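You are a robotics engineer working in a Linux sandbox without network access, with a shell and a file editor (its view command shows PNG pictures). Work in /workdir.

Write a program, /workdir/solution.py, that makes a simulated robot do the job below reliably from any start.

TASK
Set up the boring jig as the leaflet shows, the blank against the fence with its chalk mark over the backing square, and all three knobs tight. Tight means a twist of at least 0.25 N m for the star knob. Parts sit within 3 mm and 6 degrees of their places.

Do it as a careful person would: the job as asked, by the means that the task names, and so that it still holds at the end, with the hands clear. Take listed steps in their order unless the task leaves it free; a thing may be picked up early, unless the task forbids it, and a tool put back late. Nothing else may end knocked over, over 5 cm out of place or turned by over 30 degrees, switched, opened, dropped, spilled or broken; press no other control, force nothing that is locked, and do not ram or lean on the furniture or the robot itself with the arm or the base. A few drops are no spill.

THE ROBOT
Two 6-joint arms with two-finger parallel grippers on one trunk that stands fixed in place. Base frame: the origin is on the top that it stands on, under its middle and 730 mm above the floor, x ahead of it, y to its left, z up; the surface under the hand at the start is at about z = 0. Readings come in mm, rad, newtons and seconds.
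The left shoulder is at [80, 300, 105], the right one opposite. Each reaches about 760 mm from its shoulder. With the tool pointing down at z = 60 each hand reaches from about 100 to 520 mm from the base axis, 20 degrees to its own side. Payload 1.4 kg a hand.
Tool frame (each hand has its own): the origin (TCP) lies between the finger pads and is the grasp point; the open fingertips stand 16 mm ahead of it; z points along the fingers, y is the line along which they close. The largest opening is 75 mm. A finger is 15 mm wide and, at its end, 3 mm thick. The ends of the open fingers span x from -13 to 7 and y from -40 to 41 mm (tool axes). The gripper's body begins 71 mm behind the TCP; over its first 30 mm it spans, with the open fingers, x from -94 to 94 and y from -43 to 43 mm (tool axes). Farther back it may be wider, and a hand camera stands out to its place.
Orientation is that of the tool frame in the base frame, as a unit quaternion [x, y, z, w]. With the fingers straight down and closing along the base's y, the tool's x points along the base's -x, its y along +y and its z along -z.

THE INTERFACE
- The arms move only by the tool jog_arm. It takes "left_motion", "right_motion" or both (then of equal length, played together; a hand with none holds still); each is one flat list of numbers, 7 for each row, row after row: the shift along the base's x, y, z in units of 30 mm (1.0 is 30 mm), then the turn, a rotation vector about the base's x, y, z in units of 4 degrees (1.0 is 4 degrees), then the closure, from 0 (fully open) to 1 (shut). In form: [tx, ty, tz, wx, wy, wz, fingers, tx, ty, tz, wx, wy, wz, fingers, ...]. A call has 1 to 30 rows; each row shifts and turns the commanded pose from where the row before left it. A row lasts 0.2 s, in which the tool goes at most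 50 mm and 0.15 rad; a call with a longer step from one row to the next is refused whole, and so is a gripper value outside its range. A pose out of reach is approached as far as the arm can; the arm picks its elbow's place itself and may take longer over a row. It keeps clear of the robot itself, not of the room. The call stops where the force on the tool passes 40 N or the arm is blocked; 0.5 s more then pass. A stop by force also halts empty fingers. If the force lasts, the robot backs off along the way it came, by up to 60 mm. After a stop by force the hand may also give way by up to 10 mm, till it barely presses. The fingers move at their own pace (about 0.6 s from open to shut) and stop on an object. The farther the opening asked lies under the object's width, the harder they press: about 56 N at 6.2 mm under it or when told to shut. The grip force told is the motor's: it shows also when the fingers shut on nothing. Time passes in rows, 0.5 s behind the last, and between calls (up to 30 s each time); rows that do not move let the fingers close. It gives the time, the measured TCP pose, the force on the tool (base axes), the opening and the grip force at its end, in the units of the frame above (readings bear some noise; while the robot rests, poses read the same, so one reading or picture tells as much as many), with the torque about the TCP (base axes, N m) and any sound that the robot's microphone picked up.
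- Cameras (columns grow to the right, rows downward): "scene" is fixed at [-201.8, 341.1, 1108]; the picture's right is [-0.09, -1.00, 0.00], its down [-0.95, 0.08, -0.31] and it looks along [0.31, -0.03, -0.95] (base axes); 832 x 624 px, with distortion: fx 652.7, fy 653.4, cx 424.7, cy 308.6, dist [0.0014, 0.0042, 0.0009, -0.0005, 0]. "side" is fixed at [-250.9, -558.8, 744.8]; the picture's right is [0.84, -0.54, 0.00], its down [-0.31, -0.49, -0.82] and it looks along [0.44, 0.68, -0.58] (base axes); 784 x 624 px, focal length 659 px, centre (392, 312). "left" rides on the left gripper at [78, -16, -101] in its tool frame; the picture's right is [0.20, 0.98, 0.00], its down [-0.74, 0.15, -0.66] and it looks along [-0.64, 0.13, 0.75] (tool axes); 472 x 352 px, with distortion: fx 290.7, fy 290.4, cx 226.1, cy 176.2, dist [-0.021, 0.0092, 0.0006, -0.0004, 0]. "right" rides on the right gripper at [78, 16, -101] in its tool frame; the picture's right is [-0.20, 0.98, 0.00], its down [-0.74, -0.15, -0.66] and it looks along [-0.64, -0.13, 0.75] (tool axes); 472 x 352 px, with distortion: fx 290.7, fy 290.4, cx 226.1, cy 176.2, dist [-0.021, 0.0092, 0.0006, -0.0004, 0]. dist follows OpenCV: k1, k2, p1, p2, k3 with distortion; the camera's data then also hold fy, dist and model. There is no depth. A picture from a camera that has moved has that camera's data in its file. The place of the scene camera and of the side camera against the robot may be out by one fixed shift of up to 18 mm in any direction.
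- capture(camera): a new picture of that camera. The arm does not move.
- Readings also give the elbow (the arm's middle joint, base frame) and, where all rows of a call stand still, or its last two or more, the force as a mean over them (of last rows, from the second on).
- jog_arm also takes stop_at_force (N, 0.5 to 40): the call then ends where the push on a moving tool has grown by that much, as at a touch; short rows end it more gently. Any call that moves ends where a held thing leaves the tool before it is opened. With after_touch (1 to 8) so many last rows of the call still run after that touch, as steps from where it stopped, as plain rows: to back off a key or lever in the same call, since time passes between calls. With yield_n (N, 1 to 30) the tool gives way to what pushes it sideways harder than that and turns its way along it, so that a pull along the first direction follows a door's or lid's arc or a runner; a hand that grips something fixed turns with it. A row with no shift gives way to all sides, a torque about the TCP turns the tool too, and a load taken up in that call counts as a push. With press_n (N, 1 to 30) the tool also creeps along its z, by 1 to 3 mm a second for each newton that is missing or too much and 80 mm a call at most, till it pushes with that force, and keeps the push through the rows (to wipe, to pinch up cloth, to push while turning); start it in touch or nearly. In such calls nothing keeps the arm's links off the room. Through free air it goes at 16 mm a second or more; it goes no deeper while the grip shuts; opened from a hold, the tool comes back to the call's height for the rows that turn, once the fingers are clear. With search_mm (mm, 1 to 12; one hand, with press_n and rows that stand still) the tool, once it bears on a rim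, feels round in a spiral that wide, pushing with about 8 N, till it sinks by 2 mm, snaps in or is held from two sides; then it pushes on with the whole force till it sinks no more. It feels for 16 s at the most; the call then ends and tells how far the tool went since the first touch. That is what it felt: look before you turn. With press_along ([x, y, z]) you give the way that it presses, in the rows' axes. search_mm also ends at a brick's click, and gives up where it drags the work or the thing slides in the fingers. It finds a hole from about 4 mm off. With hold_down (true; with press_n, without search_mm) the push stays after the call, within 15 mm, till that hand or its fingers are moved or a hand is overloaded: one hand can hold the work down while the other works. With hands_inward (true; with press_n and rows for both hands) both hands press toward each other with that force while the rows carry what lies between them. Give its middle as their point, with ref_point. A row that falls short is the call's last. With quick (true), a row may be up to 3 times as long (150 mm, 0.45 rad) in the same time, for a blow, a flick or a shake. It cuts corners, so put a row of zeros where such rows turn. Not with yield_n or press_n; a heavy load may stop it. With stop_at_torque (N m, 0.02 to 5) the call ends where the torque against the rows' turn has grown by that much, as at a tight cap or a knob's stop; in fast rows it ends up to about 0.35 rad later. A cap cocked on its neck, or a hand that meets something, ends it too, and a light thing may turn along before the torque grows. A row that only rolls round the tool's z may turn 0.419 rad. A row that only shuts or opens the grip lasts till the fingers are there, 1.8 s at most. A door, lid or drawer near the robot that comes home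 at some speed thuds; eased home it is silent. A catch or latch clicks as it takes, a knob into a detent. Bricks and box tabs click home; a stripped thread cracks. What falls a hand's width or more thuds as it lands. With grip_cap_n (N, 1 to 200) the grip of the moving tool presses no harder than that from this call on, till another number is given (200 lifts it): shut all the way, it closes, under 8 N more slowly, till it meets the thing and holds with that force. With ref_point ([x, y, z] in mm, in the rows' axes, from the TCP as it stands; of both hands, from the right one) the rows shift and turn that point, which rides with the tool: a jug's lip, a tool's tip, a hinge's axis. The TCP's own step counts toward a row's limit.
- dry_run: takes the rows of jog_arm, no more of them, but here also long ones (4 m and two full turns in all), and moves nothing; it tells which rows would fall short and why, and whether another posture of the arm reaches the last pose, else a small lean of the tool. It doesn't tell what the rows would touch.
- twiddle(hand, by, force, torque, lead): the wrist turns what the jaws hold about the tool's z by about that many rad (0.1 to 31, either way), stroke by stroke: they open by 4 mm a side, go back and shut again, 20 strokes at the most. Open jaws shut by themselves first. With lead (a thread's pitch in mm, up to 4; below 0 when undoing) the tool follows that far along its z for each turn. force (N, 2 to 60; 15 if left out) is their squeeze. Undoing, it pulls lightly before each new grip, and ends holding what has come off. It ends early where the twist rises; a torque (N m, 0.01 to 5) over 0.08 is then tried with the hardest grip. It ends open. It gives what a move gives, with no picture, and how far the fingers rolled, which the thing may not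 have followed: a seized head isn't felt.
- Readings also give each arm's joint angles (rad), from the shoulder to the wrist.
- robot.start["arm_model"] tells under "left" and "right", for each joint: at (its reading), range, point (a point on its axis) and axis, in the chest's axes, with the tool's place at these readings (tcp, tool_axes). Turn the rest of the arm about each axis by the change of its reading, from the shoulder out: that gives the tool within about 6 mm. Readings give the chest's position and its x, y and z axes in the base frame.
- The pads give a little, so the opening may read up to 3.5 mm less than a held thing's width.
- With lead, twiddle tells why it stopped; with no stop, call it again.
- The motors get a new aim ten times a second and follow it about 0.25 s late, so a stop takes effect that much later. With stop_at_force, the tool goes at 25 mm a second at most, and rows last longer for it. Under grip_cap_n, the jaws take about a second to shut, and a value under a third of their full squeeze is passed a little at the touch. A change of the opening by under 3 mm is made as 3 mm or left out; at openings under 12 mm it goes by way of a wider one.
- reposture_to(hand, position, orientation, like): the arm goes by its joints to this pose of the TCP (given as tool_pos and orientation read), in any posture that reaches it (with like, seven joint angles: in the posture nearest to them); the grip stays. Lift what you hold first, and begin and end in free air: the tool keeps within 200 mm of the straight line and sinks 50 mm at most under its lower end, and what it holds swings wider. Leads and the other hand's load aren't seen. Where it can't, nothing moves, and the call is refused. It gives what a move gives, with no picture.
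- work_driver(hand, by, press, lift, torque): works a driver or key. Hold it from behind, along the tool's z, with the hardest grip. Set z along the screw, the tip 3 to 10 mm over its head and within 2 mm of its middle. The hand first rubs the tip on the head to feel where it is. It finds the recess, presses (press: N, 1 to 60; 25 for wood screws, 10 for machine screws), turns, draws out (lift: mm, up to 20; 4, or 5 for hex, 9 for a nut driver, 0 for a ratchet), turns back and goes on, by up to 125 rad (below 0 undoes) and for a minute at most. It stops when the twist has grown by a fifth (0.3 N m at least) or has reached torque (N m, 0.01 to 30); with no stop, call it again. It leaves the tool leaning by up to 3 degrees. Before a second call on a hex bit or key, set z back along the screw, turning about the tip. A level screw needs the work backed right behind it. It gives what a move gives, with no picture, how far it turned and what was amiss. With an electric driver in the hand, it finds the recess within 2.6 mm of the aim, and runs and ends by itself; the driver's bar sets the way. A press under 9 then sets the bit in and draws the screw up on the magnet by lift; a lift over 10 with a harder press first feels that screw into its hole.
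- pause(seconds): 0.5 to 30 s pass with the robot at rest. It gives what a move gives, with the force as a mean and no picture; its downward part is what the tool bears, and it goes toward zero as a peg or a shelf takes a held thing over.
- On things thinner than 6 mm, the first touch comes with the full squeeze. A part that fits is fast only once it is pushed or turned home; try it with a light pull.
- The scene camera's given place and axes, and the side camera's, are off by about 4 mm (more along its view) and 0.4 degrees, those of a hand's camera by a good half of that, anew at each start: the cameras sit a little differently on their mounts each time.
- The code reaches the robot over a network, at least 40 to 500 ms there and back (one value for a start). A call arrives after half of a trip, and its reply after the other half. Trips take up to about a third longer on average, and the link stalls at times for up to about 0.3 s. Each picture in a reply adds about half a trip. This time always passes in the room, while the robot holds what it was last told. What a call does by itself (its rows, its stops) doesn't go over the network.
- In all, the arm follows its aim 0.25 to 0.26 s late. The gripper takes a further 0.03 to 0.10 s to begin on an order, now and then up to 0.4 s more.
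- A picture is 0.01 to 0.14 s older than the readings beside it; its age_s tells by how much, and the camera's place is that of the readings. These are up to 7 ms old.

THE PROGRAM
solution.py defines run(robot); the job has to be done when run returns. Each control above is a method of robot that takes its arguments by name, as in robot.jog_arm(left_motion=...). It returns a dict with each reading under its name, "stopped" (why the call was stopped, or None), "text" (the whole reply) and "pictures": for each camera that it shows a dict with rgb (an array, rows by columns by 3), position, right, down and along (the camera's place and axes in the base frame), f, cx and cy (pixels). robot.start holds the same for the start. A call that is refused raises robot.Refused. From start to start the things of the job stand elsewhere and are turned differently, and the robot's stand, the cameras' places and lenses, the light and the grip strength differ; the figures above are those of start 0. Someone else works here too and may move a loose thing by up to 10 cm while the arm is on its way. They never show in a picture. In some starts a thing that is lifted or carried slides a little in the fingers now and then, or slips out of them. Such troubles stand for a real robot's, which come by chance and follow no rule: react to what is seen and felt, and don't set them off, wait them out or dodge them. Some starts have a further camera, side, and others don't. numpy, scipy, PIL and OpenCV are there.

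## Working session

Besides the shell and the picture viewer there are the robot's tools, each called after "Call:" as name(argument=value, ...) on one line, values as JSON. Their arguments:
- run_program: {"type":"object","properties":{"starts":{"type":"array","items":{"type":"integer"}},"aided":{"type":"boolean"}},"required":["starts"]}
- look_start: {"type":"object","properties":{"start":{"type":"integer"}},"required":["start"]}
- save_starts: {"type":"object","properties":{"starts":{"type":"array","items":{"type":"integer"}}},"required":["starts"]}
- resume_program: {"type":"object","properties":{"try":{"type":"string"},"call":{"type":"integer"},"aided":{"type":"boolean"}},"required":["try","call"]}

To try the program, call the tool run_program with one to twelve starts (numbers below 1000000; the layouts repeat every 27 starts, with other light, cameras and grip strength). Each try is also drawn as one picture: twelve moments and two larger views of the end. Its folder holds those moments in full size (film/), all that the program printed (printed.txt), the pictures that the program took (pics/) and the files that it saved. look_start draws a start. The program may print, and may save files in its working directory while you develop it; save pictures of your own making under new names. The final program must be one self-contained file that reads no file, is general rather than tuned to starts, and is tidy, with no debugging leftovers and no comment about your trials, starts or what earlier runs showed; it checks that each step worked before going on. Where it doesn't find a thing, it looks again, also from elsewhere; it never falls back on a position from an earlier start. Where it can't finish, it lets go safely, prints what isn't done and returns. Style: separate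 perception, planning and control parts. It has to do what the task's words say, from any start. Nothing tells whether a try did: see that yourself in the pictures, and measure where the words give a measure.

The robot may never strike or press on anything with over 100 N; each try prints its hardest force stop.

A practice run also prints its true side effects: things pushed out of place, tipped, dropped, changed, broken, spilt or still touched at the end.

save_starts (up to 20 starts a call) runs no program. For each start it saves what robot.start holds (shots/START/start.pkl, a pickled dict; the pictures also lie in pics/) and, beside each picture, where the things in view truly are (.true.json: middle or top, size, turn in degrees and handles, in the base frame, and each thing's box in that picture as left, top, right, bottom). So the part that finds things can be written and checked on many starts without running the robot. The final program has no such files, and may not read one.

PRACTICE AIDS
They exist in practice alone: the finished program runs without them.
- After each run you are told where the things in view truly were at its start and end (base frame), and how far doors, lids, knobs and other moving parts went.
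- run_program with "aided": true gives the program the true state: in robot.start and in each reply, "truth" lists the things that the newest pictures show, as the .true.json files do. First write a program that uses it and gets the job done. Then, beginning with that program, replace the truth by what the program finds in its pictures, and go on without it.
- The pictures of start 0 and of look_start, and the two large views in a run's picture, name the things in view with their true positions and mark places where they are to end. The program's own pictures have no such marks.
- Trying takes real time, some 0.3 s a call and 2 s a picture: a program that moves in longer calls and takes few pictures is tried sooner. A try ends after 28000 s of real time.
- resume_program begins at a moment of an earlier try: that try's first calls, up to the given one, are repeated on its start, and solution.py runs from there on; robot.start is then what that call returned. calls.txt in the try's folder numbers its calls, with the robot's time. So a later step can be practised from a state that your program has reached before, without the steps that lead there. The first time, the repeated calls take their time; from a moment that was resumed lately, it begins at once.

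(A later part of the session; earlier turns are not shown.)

```bash
cd /workdir; cat src/8_planning.py
```

```text
# ======================================================================================
# Planning
# ======================================================================================

def offset(x=0., y=0., z=0., yaw=0.):
    """A nudge by so many mm and degrees."""
    return np.array([0, 0, yaw * DEG, x, y, z])


@dataclass(eq=False)
class Step:
    """One part to fit.

    seat: its pose in the base's frame. touch: how far above the seat it can first touch.
    stops: the offsets from the seat to which it may be lowered, the best first.
    onward: offsets from that stop through which it is then led before it is let go.
    leeway: how far above its seat it may be let go.
    ground: what the fingers must clear there.
    """
    kind: Kind
    seat: np.ndarray
    touch: float
    where: str = ""
    stops: tuple = (offset(),)
    onward: tuple = ()
    leeway: float = 2.
    ground: list = field(default_factory=lambda: BASE.shape.solids)

    @property
    def name(self):
        return f"{self.where} {self.kind.name}".strip()


THREAD_LENGTH, THREAD_PITCH = 5.4, 1.25
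LOOK_RISE = 13  # how far above its first touch a held part is looked at
RELEASE = 6  # how much wider than a part the fingers open to let it go
PUSH_GAP, PUSH_RISE = 5, 45  # how far behind a thing the fingers come down to push it, and from how high
KNOB_OPENING = 56  # at which the fingers can go round a knob


def leaflet_steps():
    """The parts in the leaflet's order.

    The blank comes down askew, clear of the pins, and is swung in between them to a finger's width from the fence.
    """
    def pair(kind, places, z, touch, **details):
        return [Step(kind, pose(at=(*place, z)), touch, where, **details) for place, where in zip(places, ("left", "right"))]

    thread = dict(stops=(offset(z=THREAD_LENGTH),), onward=(offset(yaw=-45), offset(yaw=-90)))
    return [Step(SQUARE, pose(at=(*POCKET, -6)), 12, ground=FINGER_NOTCHES + BASE.shape.solids[1:]),
            Step(FENCE, pose(at=(0, FENCE_STUDS[0][1], 15)), 40),
            *pair(WASHER, FENCE_STUDS, 31.5, 10, stops=(offset(z=3),), leeway=8.3),
            *pair(KNOB, FENCE_STUDS, 45, 7, **thread),
            *pair(PIN, INNER_HOLES, 2, 16, stops=(offset(), offset(z=7)), leeway=10.5),
            Step(HEEL, pose(at=(*HEEL_POCKET, 9)), 4),
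            Step(BLANK, pose(at=(5, 10.4, 11)), 22, stops=(offset(-0.5, -21.3, 1.5, 12),), leeway=4.5,
                 onward=(offset(3.5, 1.9, 0, -1), offset(1.9, 5.4, 0, -6), offset(0.5, 9.3, 0, -12),
                         offset(0.5, 9.3, -2.5, -12))),
            Step(BAR, pose(rot_z(np.pi / 2), (*CLAMP_STUD, 29)), 21),
            Step(KNOB, pose(at=(*CLAMP_STUD, 48)), 7, "clamp", **thread)]


def alike_poses(kind, T):
    """The poses in which a thing looks as it does at T."""
    count = kind.folds or 24
    flips = [np.eye(3)] if kind in (KNOB, PIN, BLANK) else [np.eye(3), rot_x(np.pi)]
    return [T @ pose(rot_z(2 * np.pi * k / count) @ flip) for flip in flips for k in range(count)]


def nearest_alike(kind, T, other):
    """Of the poses that look like T, the one that is turned the least against another."""
    T = max(alike_poses(kind, T), key=lambda option: np.trace(option[:3, :3].T @ other[:3, :3]))
    return T if kind.folds else pose(aligning(other[:3, 2], T[:3, 2]) @ other[:3, :3], T[:3, 3])


def tidied(kind, T):
    """The same placement, named so that the thing's z points up and a round thing's y lies level."""
    if kind not in (KNOB, PIN, BLANK) and T[2, 2] < -0.5:
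        T = T @ pose(rot_x(np.pi))
    if not kind.folds:
        T = T @ pose(rot_z(np.arctan2(T[2, 1], T[2, 0]) if abs(T[2, 2]) < 0.95 else -yaw_of(T)))
    return T


@dataclass(eq=False)
class Grasp:
    """The tool's pose in a thing's frame, the width it closes on and how much it is disliked."""
    T: np.ndarray
    width: float
    pitch: float
    cost: float


def make_grasps(widths, tips, pitches=(0, 12, -12, 24, -24, 35, -35, 45, -43), liked=0, shifts=(0,)):
    """Grasps from above: widths by yaw, the fingertips' heights in the thing, and leans toward the camera."""
    corners = np.array([(7, 0, 16.4), (-5.6, 0, 16.4)])
    grasps = []
    for (yaw, width), (rank, tip), pitch, shift in itertools.product(widths.items(), enumerate(tips), pitches, shifts):
        R = rot_z(yaw * DEG) @ TOOL_DOWN @ rot_y(-pitch * DEG)
        height = tip - ((corners - PINCH) @ R[2]).min()
        at = rot_z(yaw * DEG) @ (shift, 0, height) - R @ PINCH
        grasps.append(Grasp(pose(R, at), width, pitch, abs(pitch - liked) / 20 + rank + ((shift - shifts[0]) / 16) ** 2))
    return grasps


def side_grasps(widths, height):
    """Grasps from the side and from below, at a height on the axis of a thing that may have fallen over."""
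    turns = [(rot_z(yaw * DEG) @ TOOL_DOWN @ rot_y(-pitch * DEG), width, pitch)
             for yaw, width in widths.items() for pitch in range(60, 301, 15)]
    return [Grasp(pose(R, UP * height - R @ PINCH), width, pitch, 2.5) for R, width, pitch in turns]


def face_grasps(width):
    """Grasps of a knob that stands on edge, by its top and the end of its hub."""
    turns = [rot_z(spin * DEG) @ rot_x(np.pi / 2) @ rot_z(flip) for spin in range(0, 360, 15) for flip in (0, np.pi)]
    return [Grasp(pose(R, R @ (0, 0, -15)), width, 90, 3.5) for R in turns]


def all_round(width, step=15):
    return dict.fromkeys(range(0, 360, step), width)


PINCH = np.array([-1, 0, 10.])  # the point between the pads that a grasp brings to the thing's middle
KNOB_WIDTHS = {yaw: 38 if yaw % 60 == 0 else 42 for yaw in range(0, 360, 30)}
GRASPS = {
    SQUARE: make_grasps(all_round(50, 90), (-3,), shifts=(-2, 15, -15)),
    FENCE: make_grasps(all_round(40, 180), (-8,), (0, 8, 16, 24, -12, 35, -24), liked=16, shifts=(8, 25, -15, 50, -40)),
    WASHER: make_grasps(all_round(24), (-5, -2.2)),
    KNOB: make_grasps(KNOB_WIDTHS, (0.5, 4)) + side_grasps(KNOB_WIDTHS, 5) + face_grasps(24),
    PIN: make_grasps(all_round(20), (2, 6, 9)) + side_grasps(all_round(20), 7),
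    HEEL: make_grasps({0: 24, 90: 36, 180: 24, 270: 36}, (-4,)),
    BLANK: make_grasps(all_round(46, 180), (-4,), shifts=(0, -15, 15, -45, 45)),
    BAR: make_grasps(all_round(28, 180), (-4,), shifts=(0, -15, 15, -35, 35)),
}


@dataclass
class Plan:
    """How one arm takes a thing to its stop, a pose in the base's frame at or near the step's seat."""
    arm: object
    grasp: Grasp
    opening: float
    step: Step
    stop: np.ndarray
    cost: float
    origin: np.ndarray

    @property
    def depth(self):
        """How far the thing sinks from its first touch to the stop."""
        return self.step.touch - self.stop[2, 3] + self.step.seat[2, 3]


@dataclass
class Push:
    """A push with shut fingers: the tool's pose just behind the thing, and how the thing is to shift."""
    arm: object
    start: np.ndarray
    shift: np.ndarray


def from_above(tool, steepest=56):
    """Whether the tool leans by less than so many degrees and closes about level."""
    return tool[2, 2] < -np.cos(steepest * DEG) and abs(tool[2, 1]) < 0.35


def pick_rise(thing, tool):
    """How far above its grasp the hand waits and looks."""
    top = apply(thing.T, thing.kind.shape.corners)[:, 2].max()
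    return max(top + 14 - apply(tool, (0, 0, 16.4))[2], 26)


def ball_gap(a, b):
    return (np.linalg.norm(a[:, None, :3] - b[:, :3], axis=2) - a[:, 3:] - b[:, 3]).min()


class Planner:
    """Chooses grasps, viewpoints and free paths."""

    def __init__(self, arms, world):
        self.arms, self.world = arms, world
        self.random = np.random.default_rng(0)
        self.shunned = []  # tool poses at which something went wrong

    def obstacles(self, *left_out):
        return self.world.solids(*left_out) + self.world.walls + STAND

    def clearance(self, arm, q, opening, solids, load=None, floor=0., other_arm=True):
        """The room left round an arm at the given joints; load is a set of points in the tool frame."""
        frames = arm.model.frames(q)
        spheres = arm_balls(frames, arm.sign)
        upper = len(LINK_BALLS[arm.sign][1])
        hand = [finger_points(opening)] + ([] if load is None else [load])
        hand = np.vstack([np.c_[points, np.zeros(len(points))] for points in hand]
                         + [np.c_[PALM_POINTS, np.full(len(PALM_POINTS), 5)]])
        hand[:, :3] = apply(frames[6], hand[:, :3])
        body = np.vstack([hand, spheres[upper:] + (0, 0, 0, 4)])
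        points, radii = body[:, :3], body[:, 3]
        room = min((points[:, 2] - radii).min() - floor, 40)
        low, high = (points - radii[:, None]).min(0), (points + radii[:, None]).max(0)
        for solid in solids:
            if max((solid.low - high).max(), (low - solid.high).max()) < room:
                room = min(room, (solid.gap(points) - radii).min())
        ends = np.vstack([hand[::7], spheres[-len(LINK_BALLS[arm.sign][6]):]])
        room = min(room, ball_gap(ends, spheres[:upper]) + 12)  # the balls are roomy
        return min(room, self.apart(arm, q) - 10) if other_arm else room

    def apart(self, arm, q):
        """The gap between an arm at the given joints and the other arm."""
        other = self.other(arm)
        return ball_gap(self.arm_spheres(arm, q), self.arm_spheres(other, other.joints))

    def other(self, arm):
        return self.arms[1 - self.arms.index(arm)]

    def nearest_arm(self, thing):
        return min(self.arms, key=lambda arm: distance(arm.tool, thing.T) + (0 if arm.model.calibrated else 1000))

    @staticmethod
    def arm_spheres(arm, q):
        frames = arm.model.frames(q)
        hand = np.vstack([balls((-45, 0, -80), (-25, 0, -60), 80), balls((0, 0, -10), (0, 0, -10), 50)])
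        return np.vstack([arm_balls(frames, arm.sign), np.c_[apply(frames[6], hand[:, :3]), hand[:, 3]]])

    # ---- paths

    def lifted(self, arm, q, height, load):
        """Joints that bring the lowest point of the hand and its load up to a height, leaning out if need be."""
        tool = arm.model.tool(q)
        points = np.vstack([finger_points(FULL_OPENING)[::5]] + ([] if load is None else [load]))
        if apply(tool, points)[:, 2].min() >= height:
            return q
        across = np.cross(unit(np.r_[tool[:2, 3] - shoulder(arm.sign)[:2], 0]), UP)
        for lean, back in ((0, 0), (6, 0), (12, 0), (20, 0), (20, 30), (30, 60)):
            T = nudged(tool, np.r_[across * lean * DEG, back * np.cross(across, UP)])
            result = arm.model.joints_for(shifted(T, UP * (height - apply(T, points)[:, 2].min())))
            if result is not None:
                return result
        return None

    def route(self, arm, goal, opening, load=None, left_out=(), other_arm=True):
        """Joint waypoints of a free path from where the arm is to the goal, as low as may be, or None."""
        solids = self.obstacles(*left_out) + GUARDED
        margin = 12 if arm.model.calibrated else 30

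        def room(q):
            return self.clearance(arm, q, opening, solids, load, other_arm=other_arm)

        def free(path):
            for a, b in zip(path, path[1:]):
                count = int(np.abs((b - a) * (500, 450, 330, 240, 170, 130)).sum() / 18) + 1
                need = min(margin, room(a) - 1.5, room(b) - 1.5)
                if any(room(a + (b - a) * k / count) < need for k in range(1, count)):
                    return False
            return all(room(q) > min(margin, room(path[0]), room(path[-1])) - 1.5 for q in path[1:-1])

        start = arm.joints
        if distance(arm.tool, arm.model.tool(goal)) < 50 and free([start, goal]):
            return [goal]
        ends = []
        for height in (50, 72, 100, 125, 160)[0 if arm.model.calibrated else 2:]:
            a, b = self.lifted(arm, start, height, load), self.lifted(arm, goal, height, load)
            if a is not None and b is not None and free([start, a]) and free([b, goal]):
                ends.append((a, b))
                if free([a, b]):
                    return [a, b, goal]
        for attempt in range(120 if ends else 0):
            a, b = ends[-1 - attempt % min(len(ends), 2)]
            via = np.array([0, 0.05, 1.35, 1.45, np.pi / 2, 0]) + self.random.normal(size=6) * min(attempt / 60, 0.4)
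            shares = self.random.random(2) if attempt else (0.5, 0.5)
            via[[0, 5]] += (a + (b - a) * shares[0])[0], (a + (b - a) * shares[1])[5]
            via = np.clip(via, JOINT_LOW + 0.05, JOINT_HIGH - 0.05)
            first, last = np.r_[a[0], via[1:]], np.r_[b[0], via[1:]]
            for path in ([a, via, b], [a, first, last, b]):
                if min(room(q) for q in path[1:-1]) > margin and free(path):
                    return path + [goal]
        return None

    def parking(self, arm):
        """Joint poses in which an arm is drawn in and out of the way, from its own side toward the middle."""
        poses = [np.array([-swing * DEG, lift, elbow, 1.5, np.pi / 2, 0])
                 for swing in (50, 30, 10, -15, -40) for lift, elbow in ((-0.15, 1.6), (-0.5, 1.9))]
        solids = self.obstacles()
        return [q for q in poses if self.clearance(arm, q, FULL_OPENING, solids, arm.load_points, other_arm=False) > 35]

    def headroom(self, arm):
        """How far the hand has to rise before its fingers can open fully."""
        solids, openings = self.obstacles(), np.linspace(arm.opening, FULL_OPENING, 4)
        for rise in range(0, 72, 8):
            q = arm.model.joints_for(shifted(arm.tool, UP * rise))
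            if q is None or all(self.clearance(arm, q, opening, solids, other_arm=False) > 5 for opening in openings):
                break
        return rise

    # ---- viewpoints

    def viewpoints(self, arm, point, ranges=(200, 250, 160), leans=(0, 18, -18, 35, -35), margin=15, left_out=()):
        """(cost, joints) from which the hand's camera has a point in plain view above the fingers."""
        mount = arm.model.mount
        sight = mount[:3, :3] @ unit(np.array([0, -0.3, 1]))
        solids = self.obstacles() + GUARDED
        blockers = [solid for solid in self.world.solids(*left_out) + STAND if solid.gap(point) > 0]
        out = unit(np.r_[point[:2] - shoulder(arm.sign)[:2], 0])
        options = []
        for yaw, lean, length in itertools.product(np.arange(0, 360, 30) * DEG, leans, ranges):
            R = turn(np.cross(out, UP) * lean * DEG) @ rot_z(yaw) @ TOOL_DOWN
            T = pose(R, point - R @ (mount[:3, 3] + length * sight))
            q = arm.model.joints_for(T)
            if q is not None and joint_room(q) > 0.03 and T[2, 3] > 55:
                slant = angle_between(R @ sight, -UP)
                options.append((abs(slant - 25 * DEG) * 2 + abs(length - ranges[0]) / 60 + abs(q[5]) * 0.25
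                                + 0.15 * np.abs(q - arm.joints).sum(), q))
        for cost, q in sorted(options, key=lambda option: option[0]):
            eye = apply(arm.model.tool(q), mount[:3, 3])
            if (not any(solid.hides(eye, point[None], 1)[0] for solid in blockers)
< truncated lines 316-328 >
..., 1.5, 1.2, 2.5, 0.7), [0]
        while len(chosen) < min(count, len(poses)):
            chosen.append(np.linalg.norm(scaled[:, None] - scaled[chosen], axis=2).min(1).argmax())
        order = chosen[:1]
        while len(order) < len(chosen):
            order.append(min(set(chosen) - set(order), key=lambda i: np.abs(poses[i] - poses[order[-1]]).sum()))
        return list(poses[order])

    # ---- grasps

    def stance(self, arm, tool, rise):
        """The joints at a pose and above it, and a cost for being near their limits; None if out of reach."""
        low = arm.model.joints_for(tool)
        high = None if low is None else arm.model.joints_for(shifted(tool, UP * rise))
        if high is None:
            return None
        room = min(joint_room(low), joint_room(high))
        return None if room < 0.03 else (low, high, 4 * max(0.2 - room, 0) + 1.5 * max(0.7 - low[2], 0))

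    def dislike(self, tool):
        """The cost of a tool pose for leaning and for being like one at which something went wrong."""
        return 2 * (1 + tool[2, 2]) + 2 * sum(distance(tool, T) < 20 and np.trace(tool[:3, :3].T @ T[:3, :3]) > 2.75
                                              for T in self.shunned)

    def turning_range(self, arm, tool, centre):
        """The widest span of turns about the upright through a point that the tool can make, as (from, to)."""
        solids = self.obstacles() + GUARDED

        def possible(angle):
            stance = self.stance(arm, swung(tool, centre, angle), 8)
            return stance is not None and self.clearance(arm, stance[0], KNOB_OPENING, solids, other_arm=False) > 3

        def limit(sign):
            return [0., *itertools.takewhile(possible, sign * np.arange(24) * 10 * DEG)][-1]

        return limit(-1), limit(1)

    def wrench(self, knob):
        """(arm, grasp, span of turns): the way to grip a knob on its stud that gives the longest strokes, or None."""
        options = []
        for arm, grasp in itertools.product(self.arms, GRASPS[KNOB]):
            tool = knob.T @ grasp.T
            stance = self.stance(arm, tool, 26) if grasp.width < 40 and grasp.cost < 1 else None
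            if stance:
                cost = 3 * grasp.cost + self.dislike(tool) + (0 if arm.model.calibrated else 2)
                options.append((cost + stance[2] + 0.2 * abs(arm.sign * stance[0][5] + 1.6), cost, arm, grasp))
        best = (np.inf, None)
        for _, cost, arm, grasp in sorted(options, key=lambda option: option[0]):
            if cost < best[0] - 0.5:
                low, high = self.turning_range(arm, knob.T @ grasp.T, knob.T[:3, 3])
                cost += 4 - (high - low + 0.02) // (60 * DEG)
                best = (cost, (arm, grasp, (low, high))) if high - low > 65 * DEG and cost < best[0] else best
        return best[1]

    def placing(self, arm, goal, step):
        """The joints at a goal and the cost of putting a thing there; None if that cannot be done."""
        upright = from_above(goal, 15 if step.kind is KNOB and step.touch else 56)
        stance = upright and self.stance(arm, goal, max(step.touch + LOOK_RISE, 20))
        if not stance:
            return None
        overhang = max(self.world.base.solids()[0].gap(np.r_[apply(goal, (-60, 0, 20))[:2], 20]) + 20, 0)
        cramped = max(20 - self.guard_room(arm, stance[0], FULL_OPENING / 2), 0)
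        return stance[0], stance[2] + overhang / 50 + cramped / 10 + self.dislike(goal) + (0 if arm.model.calibrated else 3)

    def put_room(self, arm, grasp, step, stop, solids):
        """The room round the hand on its way down to a stop and onward from there; far below zero if out of reach."""
        stances = [self.stance(arm, self.world.base.T @ nudged(stop, nudge) @ grasp.T, step.touch + LOOK_RISE)
                   for nudge in (offset(), *step.onward)]
        if not all(stances):
            return -np.inf
        opening = grasp.width + RELEASE
        room = min(self.clearance(arm, q, opening, solids, other_arm=False) for stance in stances for q in stance[:2])
        return room if room < 0.8 or self.guard_allows(arm, stances[0], opening) else -np.inf

    def still_fits(self, plan, held):
        """Whether the hand has room to bring a thing to its stop after it has turned in the fingers."""
        base = self.world.base
        solids = self.obstacles(base) + [solid.moved(base.T) for solid in plan.step.ground]
        return (in_place(held, inverse(plan.grasp.T), np.inf, 7)
                or self.put_room(plan.arm, replace(plan.grasp, T=inverse(held)), plan.step, plan.stop, solids) > -3)

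    def transfer(self, thing, steps, suits=lambda plan: True):
        """The best plan to take a thing to a stop of one of the steps with a single grasp, or None."""
        if not steps:
            return None
        base, kind = self.world.base, thing.kind
        near = [solid.moved(pose(at=-UP * (2 if kind is WASHER else 0))) for solid in self.obstacles()]  # tips may graze
        far = self.obstacles(thing, base) + [solid.moved(base.T) for solid in steps[0].ground]
        stops = [(step, nudged(seat, nudge), min(rank, 1)) for step in steps for seat in alike_poses(kind, step.seat)
                 for rank, nudge in enumerate(step.stops)]
        targets = base.T @ np.array([stop for _, stop, _ in stops])
        options, placings = [], {}
        for arm, grasp in itertools.product(self.arms, GRASPS[kind]):
            tool = thing.T @ grasp.T
            pick = from_above(tool) and self.stance(arm, tool, pick_rise(thing, tool))
            if not pick:
                continue
            cost, goals = grasp.cost + pick[2] + self.dislike(tool), targets @ grasp.T
            for i in np.flatnonzero((goals[:, 2, 2] < -0.5) & (np.abs(goals[:, 2, 1]) < 0.4)):
                (step, stop, rank), goal = stops[i], goals[i]
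                key = (arm.sign, (np.round(goal[:3], 2) + 0).tobytes())
                if key not in placings:
                    placings[key] = self.placing(arm, goal, step)
                if placings[key]:
                    q, awkward = placings[key]
                    options.append((cost + awkward + rank + 0.1 * abs(pick[0][5] - q[5]), arm, grasp, pick, key, step, stop))
        best, rooms, allowed = None, {}, {}
        for cost, arm, grasp, pick, key, step, stop in sorted(options, key=lambda option: option[0]):
            if best and cost > best.cost - 0.2:
                break
            if (arm, grasp) not in rooms:
                rooms[arm, grasp] = self.pick_room(arm, grasp, pick, near)
            room, opening = rooms[arm, grasp]
            if room < 0.8:
                continue
            if key not in rooms:
                rooms[key] = self.put_room(arm, grasp, step, stop, far)
            plan = Plan(arm, grasp, opening, step, stop, cost + max(6 - room, 0) / 2 + max(4 - rooms[key], 0) / 2, thing.T)
            if rooms[key] >= 0.8 and (best is None or plan.cost < best.cost) and suits(plan):
                if (arm, grasp) not in allowed:
                    allowed[arm, grasp] = self.guard_allows(arm, pick, opening)
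                best = plan if allowed[arm, grasp] else best
        return best

    def way_back(self, plan):
        """A plan that lays the held thing down again: a small one on the base, else where it came from."""
        arm, base, thing = plan.arm, self.world.base.T, plan.arm.load
        origin = inverse(base) @ plan.origin
        options = [(np.inf, Step(thing.kind, origin, 0), origin)]
        for step in self.stopovers(thing) if thing.kind.shape.radius < 40 else ():
            for stop in alike_poses(thing.kind, nudged(step.seat, step.stops[0])):
                placing = self.placing(arm, base @ stop @ plan.grasp.T, step)
                if placing:
                    options.append((placing[1] + 0.3 * np.abs(placing[0] - arm.joints).sum(), step, stop))
        for cost, step, stop in sorted(options, key=lambda option: option[0]):
            if cost == np.inf or self.put_room(arm, plan.grasp, step, stop, self.obstacles()) > 0.8:
                return replace(plan, step=step, stop=stop)

    def next_move(self, thing, step):
        """The plan that seats a thing, or else one that lays it where a better grasp can follow; None if neither."""
        direct = self.transfer(thing, [step])
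        if direct and direct.cost < 7:
            return direct
        onward, start = {}, thing.T

        def leads_on(plan):
            if plan.step not in onward:
                thing.T = self.world.base.T @ plan.step.seat
                onward[plan.step] = self.transfer(thing, [step])
                if not onward[plan.step] and plan.step.seat[2, 2] < 0.99:
                    onward[plan.step] = self.transfer(thing, self.stopovers(thing))
                thing.T = start
            return onward[plan.step] is not None and (not direct or onward[plan.step].cost < direct.cost - 2)

        for R, height in thing.kind.rests:
            if R[2, 2] > start[2, 2] - 0.2:  # it never ends less upright than it is
                plan = self.transfer(thing, self.stopovers(thing, R, height), leads_on)
                if plan or direct:
                    return plan or direct
        return None

    def pick_room(self, arm, grasp, stance, solids):
        """The room round the fingers at a grasp, with the opening that leaves the most."""
        return max((min(self.clearance(arm, q, opening, solids, floor=-3, other_arm=False) for q in stance[:2]), opening)
                   for opening in (grasp.width + 15, grasp.width + 9))

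    def guard_room(self, arm, q, opening):
        return self.clearance(arm, q, opening, GUARDED + MAST, floor=-100, other_arm=False)

    def guard_allows(self, arm, stance, opening):
        """Whether the robot's own guard lets the hand come down to a stance."""
        low, high = stance[:2]
        room = self.guard_room(arm, low, opening)
        return room > 20 or (room > -12 and arm.may_reach(high, low, opening))

    def stopovers(self, thing, R=np.eye(3), height=None):
        """Steps that put a thing down on the free front of the base between two grasps, upright or in another rest."""
        kind, base, upright = thing.kind, self.world.base, R[2, 2] > 0.99
        others = [solid for solid in self.world.solids(thing, base) + base.solids()[1:] if solid.high[2] > BASE_HEIGHT + 3]
        yaws = range(0, 360 // (kind.folds or 360) if upright else 360, 30)
        seats = [pose(rot_z(yaw * DEG) @ R, (*spot, height or kind.rests[0][1])) for spot in ((-85, -48), (103, -48))
                 for yaw in yaws]
        stops = [offset(z=5.5 if kind is WASHER else 0)]
        if kind is KNOB and upright and thing.T[2, 2] < 0.8:  # set down a little aslant, a knob rights itself
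            stops += [np.r_[20 * DEG * way, 0, 0, 0, 2.7] for way in circle(1, sides=12)]
        return [Step(kind, seat, 0, stops=stops) for seat in seats
                if all(solid.gap(apply(base.T @ seat, kind.points)).min() > 6 for solid in others)]

    # ---- pushes

    def push(self, thing, shift, leans=(0,), asides=(0,)):
        """How shut fingers can push a thing by a level shift, or None."""
        toward, points = unit(shift), apply(thing.T, thing.kind.points)
        across, fingers = np.cross(UP, toward), finger_points(0)
        floor, top = points[:, 2].min(), points[:, 2].max()
        own, solids = thing.solids(), self.obstacles(thing)
        options = []
        for arm, yaw, lean, aside in itertools.product(self.arms, np.arange(0, 360, 15) * DEG, leans, asides):
            out = unit(np.r_[thing.T[:2, 3] - shoulder(arm.sign)[:2], 0])
            R = turn(np.cross(out, UP) * lean * DEG) @ rot_z(np.arctan2(toward[1], toward[0]) + yaw) @ TOOL_DOWN
            tips = fingers @ R.T
            lift = floor + min(7.5, 0.35 * (top - floor)) - tips[:, 2].min()
            tips = tips[tips[:, 2] + lift < top]
            lead = tips[tips @ toward > (tips @ toward).max() - 0.5].mean(0)
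            middle = np.r_[(thing.T[:3, 3] + aside * across - lead)[:2], lift]
            back = next(back for back in itertools.count(1.)
                        if min(solid.gap(tips + middle - back * toward).min() for solid in own) > 0)
            start = pose(R, middle - (back + PUSH_GAP) * toward)
            stances = [self.stance(arm, shifted(start, way), PUSH_RISE) for way in (0, shift + 12 * toward)]
            if all(stances) and (yaw - np.pi + 0.1) ** 2 > 0.5:  # the fingers' backs slope, so they would ride up
                cost = (stances[0][2] + abs(aside) / 10 + abs(lean) / 20 + abs(np.cos(yaw)) + self.dislike(start)
                        + (0 if arm.model.calibrated else 3))
                options.append((cost, Push(arm, start, shift), stances))
        best = (np.inf, None)
        for cost, push, stances in sorted(options, key=lambda option: option[0]):
            if cost < best[0]:
                room = min(self.clearance(push.arm, q, 0, solids, floor=-10, other_arm=False)
                           for stance in stances for q in stance[:2])
                cost += max(7 - room, 0)
                if room > 3 and cost < best[0] and self.guard_allows(push.arm, stances[0], 0):
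                    best = (cost, push)
        return best[1]

    def haul(self, thing):
        """A push that brings a thing which no grasp reaches out into the open, or None."""
        points = apply(thing.T, thing.kind.points)
        level = points[:, 2].min() + 2
        others = [solid for solid in self.world.solids(thing) if solid.high[2] > level + 2]
        tall = STAND + self.world.walls + [solid for solid in others if solid.high[2] > 120]

        def gap(solids, shift):
            return min(solid.gap(points + shift).min() for solid in solids)

        def ease_at(shift):
            reach = min(np.linalg.norm((thing.T[:3, 3] + shift - shoulder(arm.sign))[:2]) for arm in self.arms)
            return min(gap(tall, shift), 110) + min(gap(others, shift), 25) - max(reach - 400, 0) + min(reach - 200, 0)

        options = []
        for heading, length in itertools.product(range(0, 360, 30), (40, 70)):
            shift = rot_z(yaw_of(thing.T) + heading * DEG) @ (length, 0, 0)
            ends = thing.T[:3, 3] + shift + np.array([(0, 0, 0), *raised(circle(15, sides=4), 0)])
            stays_up = all(abs(self.world.floors(end)[0] - self.world.floors(thing.T[:3, 3])[0]) < 1 for end in ends)
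            need = min(gap(others + tall, 0), 10) - 1
            if stays_up and ends[0, 0] > 0 and all(gap(others + tall, shift * k / 5) > need for k in range(1, 6)):
                options.append((ease_at(shift) - ease_at(np.zeros(3)) - (8 if heading % 90 else 0), shift))
        for gain, shift in sorted(options, key=lambda option: -option[0]):
            push = self.push(thing, shift, (0, 15, -15, 30)) if gain > 8 else None
            if push:
                return push
        return None
```

```bash
cd /workdir; cat src/3_things.py; sed -n 310,332p src/8_planning.py
```

```text
# ======================================================================================
# Models: the jig and its parts
# ======================================================================================

def line_edges(a, b, spacing=1.5):
    """Samples (point, direction) along a straight edge."""
    a, b = np.asarray(a, float), np.asarray(b, float)
    count = max(1, round(np.linalg.norm(b - a) / spacing))
    along = (np.arange(count)[:, None] + 0.5) / count
    return np.hstack([a + along * (b - a), np.tile(unit(b - a), (count, 1))])


def loop_edges(outline, z):
    points = raised(outline, z)
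    return np.vstack([line_edges(a, b) for a, b in zip(points, np.roll(points, -1, 0))])


class Shape:
    """A rigid shape: prisms along z, with marks on them whose edges show in a picture."""

    def __init__(self, prisms, marks=(), solids=None):
        self.prisms = prisms
        self.solids = solids or [Solid.prism(*prism) for prism in prisms]
        rims = [loop_edges(outline, z) for outline, *heights in prisms for z in heights]
        self.fixed_edges = np.vstack(rims + list(marks))
        self.corners = np.vstack([solid.corners for solid in self.solids] or [self.fixed_edges[:, :3]])
        self.radius = np.linalg.norm(self.corners, axis=1).max()

    def edges(self, eye):
        """Edge samples for an eye given in the shape's frame, with the upright edges of its contour."""
        found = [self.fixed_edges]
        for outline, bottom, top in self.prisms:
            sides, sight = np.roll(outline, -1, 0) - outline, eye[:2] - outline
            facing = sides[:, 1] * sight[:, 0] > sides[:, 0] * sight[:, 1]
            shown = np.ones(4, bool) if len(outline) == 4 else facing != np.roll(facing, 1)
            found += [line_edges((*p, bottom), (*p, top)) for p in outline[shown]]
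        return np.vstack(found)


def block(length, width, height, marks=()):
    return Shape([(rectangle(length, width), -height / 2, height / 2)], marks)


def bore(radius, height, at=(0, 0)):
    return [loop_edges(circle(radius, at), z) for z in (-height / 2, height / 2)]


def washer():
    """Its side mirrors the surroundings, so only the edges of its top count."""
    return Shape([], [loop_edges(circle(r), 1.5) for r in (12.1, 4.35)], [Solid.prism(circle(12), -1.5, 1.5)])


def star_knob():
    angles = np.arange(60) * 6 * DEG
    lobes = np.abs(np.cos(3 * angles)) ** 2.14
    outline = np.c_[np.cos(angles), np.sin(angles)] * (15 + 6 * lobes)[:, None]
    arms = [outline[(np.r_[-3:4, 27:34] + 10 * k) % 60] for k in range(3)]
    hub = (circle(10), -12, 0)
    solids = [Solid.prism(part, 0, 12) for part in arms + [circle(15)]] + [Solid.prism(*hub)]
    return Shape([(outline, 0, 12), hub], bore(4.2, 24) + bore(6.1, 24), solids)


BASE_HEIGHT, BASE_FEET = 38, 2
POCKET, HEEL_POCKET, CLAMP_STUD = (-30, 10), (35, -69), (35, -35)
FENCE_STUDS = ((-115, 53.4), (115, 53.4))
INNER_HOLES, OUTER_HOLES = ((-70.7, 10), (80.7, 10)), ((-105, 10), (115, 10))
STUD_TOPS = {FENCE_STUDS[0]: 40, FENCE_STUDS[1]: 40, CLAMP_STUD: 43}
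MARK_OFFSET = -35.9
FINGER_NOTCHES = [Solid.box(xs, ys, (-BASE_HEIGHT, top)) for xs, ys, top in (
    ((-150, 150), (-90, 90), -12), ((-150, -43), (-90, 90), 0), ((-17, 150), (-90, 90), 0),
    ((-43, -17), (-90, -33), 0), ((-43, -17), (53, 90), 0))]


def jig_base(outline=True):
    """The base, or only its studs and recesses; its frame lies on its top, with the fence's side toward +y."""
    a, b, c = 25.6, 13, 43
    half = np.array([(-a, -a), (-b, -a), (-b, -c), (b, -c), (b, -a), (a, -a)])
    recesses = [np.vstack([half, -half]) + POCKET, rectangle(37.3, 25.4, HEEL_POCKET)]
    recesses += [circle(5.8, hole) for hole in INNER_HOLES + OUTER_HOLES]
    studs = [(circle(4, stud, 16), 0, top) for stud, top in STUD_TOPS.items()]
    slab = [(rectangle(300, 180), BASE_FEET - BASE_HEIGHT, 0)] if outline else []
    return Shape(slab + studs, [loop_edges(r, 0) for r in recesses])


@dataclass(eq=False)
class Kind:
    """A kind of thing.

    colour: warmth, tint and lightness (see log_colour), each less that of the bench top.
    folds: how many turns about z leave it looking the same (0 for a round thing).
    rests: its usual resting poses on a flat top, as (rotation, height of its origin).
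    """
    name: str
    shape: Shape
    colour: tuple
    folds: int
    rests: list = field(default_factory=list)

    def __post_init__(self):
        self.rests = [(R, -(self.shape.corners @ R[2]).min()) for R in [np.eye(3)] + self.rests]
        self.width = np.ptp(self.shape.corners[:, :2], axis=0).min()
        self.points = np.vstack([solid.surface(8) for solid in self.shape.solids if self.shape.radius < 145]
                                or [self.shape.corners])


BASE = Kind("base", jig_base(), (.29, -.09, .12), 1)
BASE_DETAILS = jig_base(outline=False)
SQUARE = Kind("backing square", block(50, 50, 12), (.46, -.06, -.17), 4)
FENCE = Kind("fence", block(280, 40, 30, bore(4.5, 30, (-115, 0)) + bore(4.5, 30, (115, 0))), (.45, -.05, .03), 2)
WASHER = Kind("washer", washer(), (-.11, .045, -.1), 0)
KNOB = Kind("star knob", star_knob(), (-.07, .055, -1.12), 6, [rot_x(50 * DEG), rot_x(90 * DEG), rot_x(180 * DEG)])
PIN = Kind("stop pin", Shape([(circle(10), -2, 18), (circle(5), -18, -2)]), (-.8, .1, -.4), 0,
           [rot_x(90 * DEG), rot_x(180 * DEG)])
HEEL = Kind("heel block", block(36, 24, 26), (.21, -.07, .25), 2, [rot_x(90 * DEG), rot_y(90 * DEG)])
BLANK = Kind("blank", block(130, 46, 22, [loop_edges(circle(r, (MARK_OFFSET, 0), 36), 11) for r in (17.9, 20.1)]),
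             (.27, .11, -.55), 1)
BAR = Kind("clamp bar", block(94, 28, 14, bore(4.5, 14)), (.85, .8, -.68), 2)
BOARD = Kind("knob board", block(160, 124, 15), (.23, .01, -.65), 2)
HOLDER = Kind("pin holder", block(90, 40, 20), (.24, .02, -.5), 2)
LEAFLET = Kind("leaflet", block(420, 300, 2, [loop_edges(rectangle(114, 68, (126, -105)), 1)]), (-.05, .01, .35), 1,
               [rot_x(60 * DEG)])
LEAFLET_FOOT, BOARD_TOP, COLLAR_TOP = 7, 15, 23
# About the base's middle: the walls behind and to the left, and the next workplace with its own leaflet.
SURROUNDS = [Solid.box((470, 770), (-1500, 1500), (0, 1500)), Solid.box((-1000, 1500), (535, 835), (0, 1500)),
             Solid.box((-50, 470), (-1500, -464), (0, 42)), Solid.box((235, 470), (-1500, -585), (0, 280))]


@dataclass(eq=False)
class Thing:
    """A thing in the room. Once it is fitted to the jig, seat is its pose in the base's frame."""
    kind: Kind
    T: np.ndarray
    merit: float = 1.
    seat: np.ndarray = None
    attempts: int = 0

    def solids(self):
        return [solid.moved(self.T) for solid in self.kind.shape.solids]


class World:
    """What is known of the bench."""

    def __init__(self):
        self.base = None
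        self.things = []
        self.walls = []

    def set_base(self, T):
        if self.base is None:
            self.base = Thing(BASE, T)
            self.things.append(self.base)
            self.walls = [solid.moved(pose(at=(*T[:2, 3], 0))) for solid in SURROUNDS]
        self.base.T = T
        for thing in self.things:
            if thing.seat is not None:
                thing.T = T @ thing.seat

    def loose(self, kind):
        return [thing for thing in self.things if thing.kind is kind and thing.seat is None]

    def known_at(self, kind, T):
        """The things of a kind that are thought to take up a place."""
        return [thing for thing in self.things if thing.kind is kind and distance(thing.T, T) < max(0.9 * kind.width, 30)]

    def forget(self, thing):
        if thing in self.things:
            self.things.remove(thing)

    def forget_within(self, thing):
        """Forgets the smaller loose things that were thought to be where this one is."""
        if thing in self.things and thing.kind is not HOLDER and thing.merit > 0.8:
            self.things = [other for other in self.things if other.seat is not None
                           or other.kind.shape.radius >= thing.kind.shape.radius
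                           or thing.solids()[0].gap(other.T[:3, 3]) > -2]

    def solids(self, *left_out):
        return [solid for thing in self.things if thing not in left_out for solid in thing.solids()]

    def jig(self):
        """The base and the parts that are on it."""
        return [thing for thing in self.things if thing is self.base or thing.seat is not None]

    def fitted(self):
        """The solids of the parts that are on the jig."""
        return [solid for thing in self.things if thing.seat is not None for solid in thing.solids()]

    def bare_places(self):
        """Places all over the bench about the base at which a small thing would have room."""
        grid = np.stack(np.meshgrid(np.arange(-290, 300, 25.), np.arange(-440, 450, 25.), [0.]), -1).reshape(-1, 3)
        grid[:, :2] += self.base.T[:2, 3]
        for solid in self.solids() + STAND:
            grid = grid[~solid.hides(self.base.T[:3, 3] + UP * 1e4, grid, skin=-12)]
        return grid[grid[:, 0] > -20]

    def floors(self, point, reach=0):
        """The heights of the flat tops at or near a point, from the highest down to the bench."""
        tops = []
        for thing in self.things:
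            if thing.kind in (BASE, BOARD) or (thing.kind in (FENCE, BLANK) and thing.seat is not None):
                slab = thing.solids()[0]
                if slab.gap(np.r_[point[:2], (slab.low + slab.high)[2] / 2]) < reach:
                    tops.append(BOARD_TOP if thing.kind is BOARD else BASE_HEIGHT + 2 * (
                        0 if thing is self.base else thing.kind.rests[0][1]))
        return sorted(tops, reverse=True) + [0]
                slant = angle_between(R @ sight, -UP)
                options.append((abs(slant - 25 * DEG) * 2 + abs(length - ranges[0]) / 60 + abs(q[5]) * 0.25
                                + 0.15 * np.abs(q - arm.joints).sum(), q))
        for cost, q in sorted(options, key=lambda option: option[0]):
            eye = apply(arm.model.tool(q), mount[:3, 3])
            if (not any(solid.hides(eye, point[None], 1)[0] for solid in blockers)
                    and self.clearance(arm, q, FULL_OPENING, solids, other_arm=False) > margin):
                yield cost, q

    def calibration_poses(self, arm, count=9):
        """Joint poses that show the base and differ from each other as much as they can."""
        base = self.world.base
        options = [option for spot in ((-70, 0), (0, -10), (70, 0))
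                   for option in self.viewpoints(arm, apply(base.T, (*spot, 0)), (220, 280), (0, 15, -15, 30, 45), 36,
                                                 self.world.things) if option[0] < 3.4 and option[1][1] > -0.7]
        if not options:
            return []
        poses = np.array([q for _, q in sorted(options, key=lambda option: option[0])])
        scaled, chosen = poses * (2, 1.5, 1.5, 1.2, 2.5, 0.7), [0]
        while len(chosen) < min(count, len(poses)):
            chosen.append(np.linalg.norm(scaled[:, None] - scaled[chosen], axis=2).min(1).argmax())
        order = chosen[:1]
        while len(order) < len(chosen):
```

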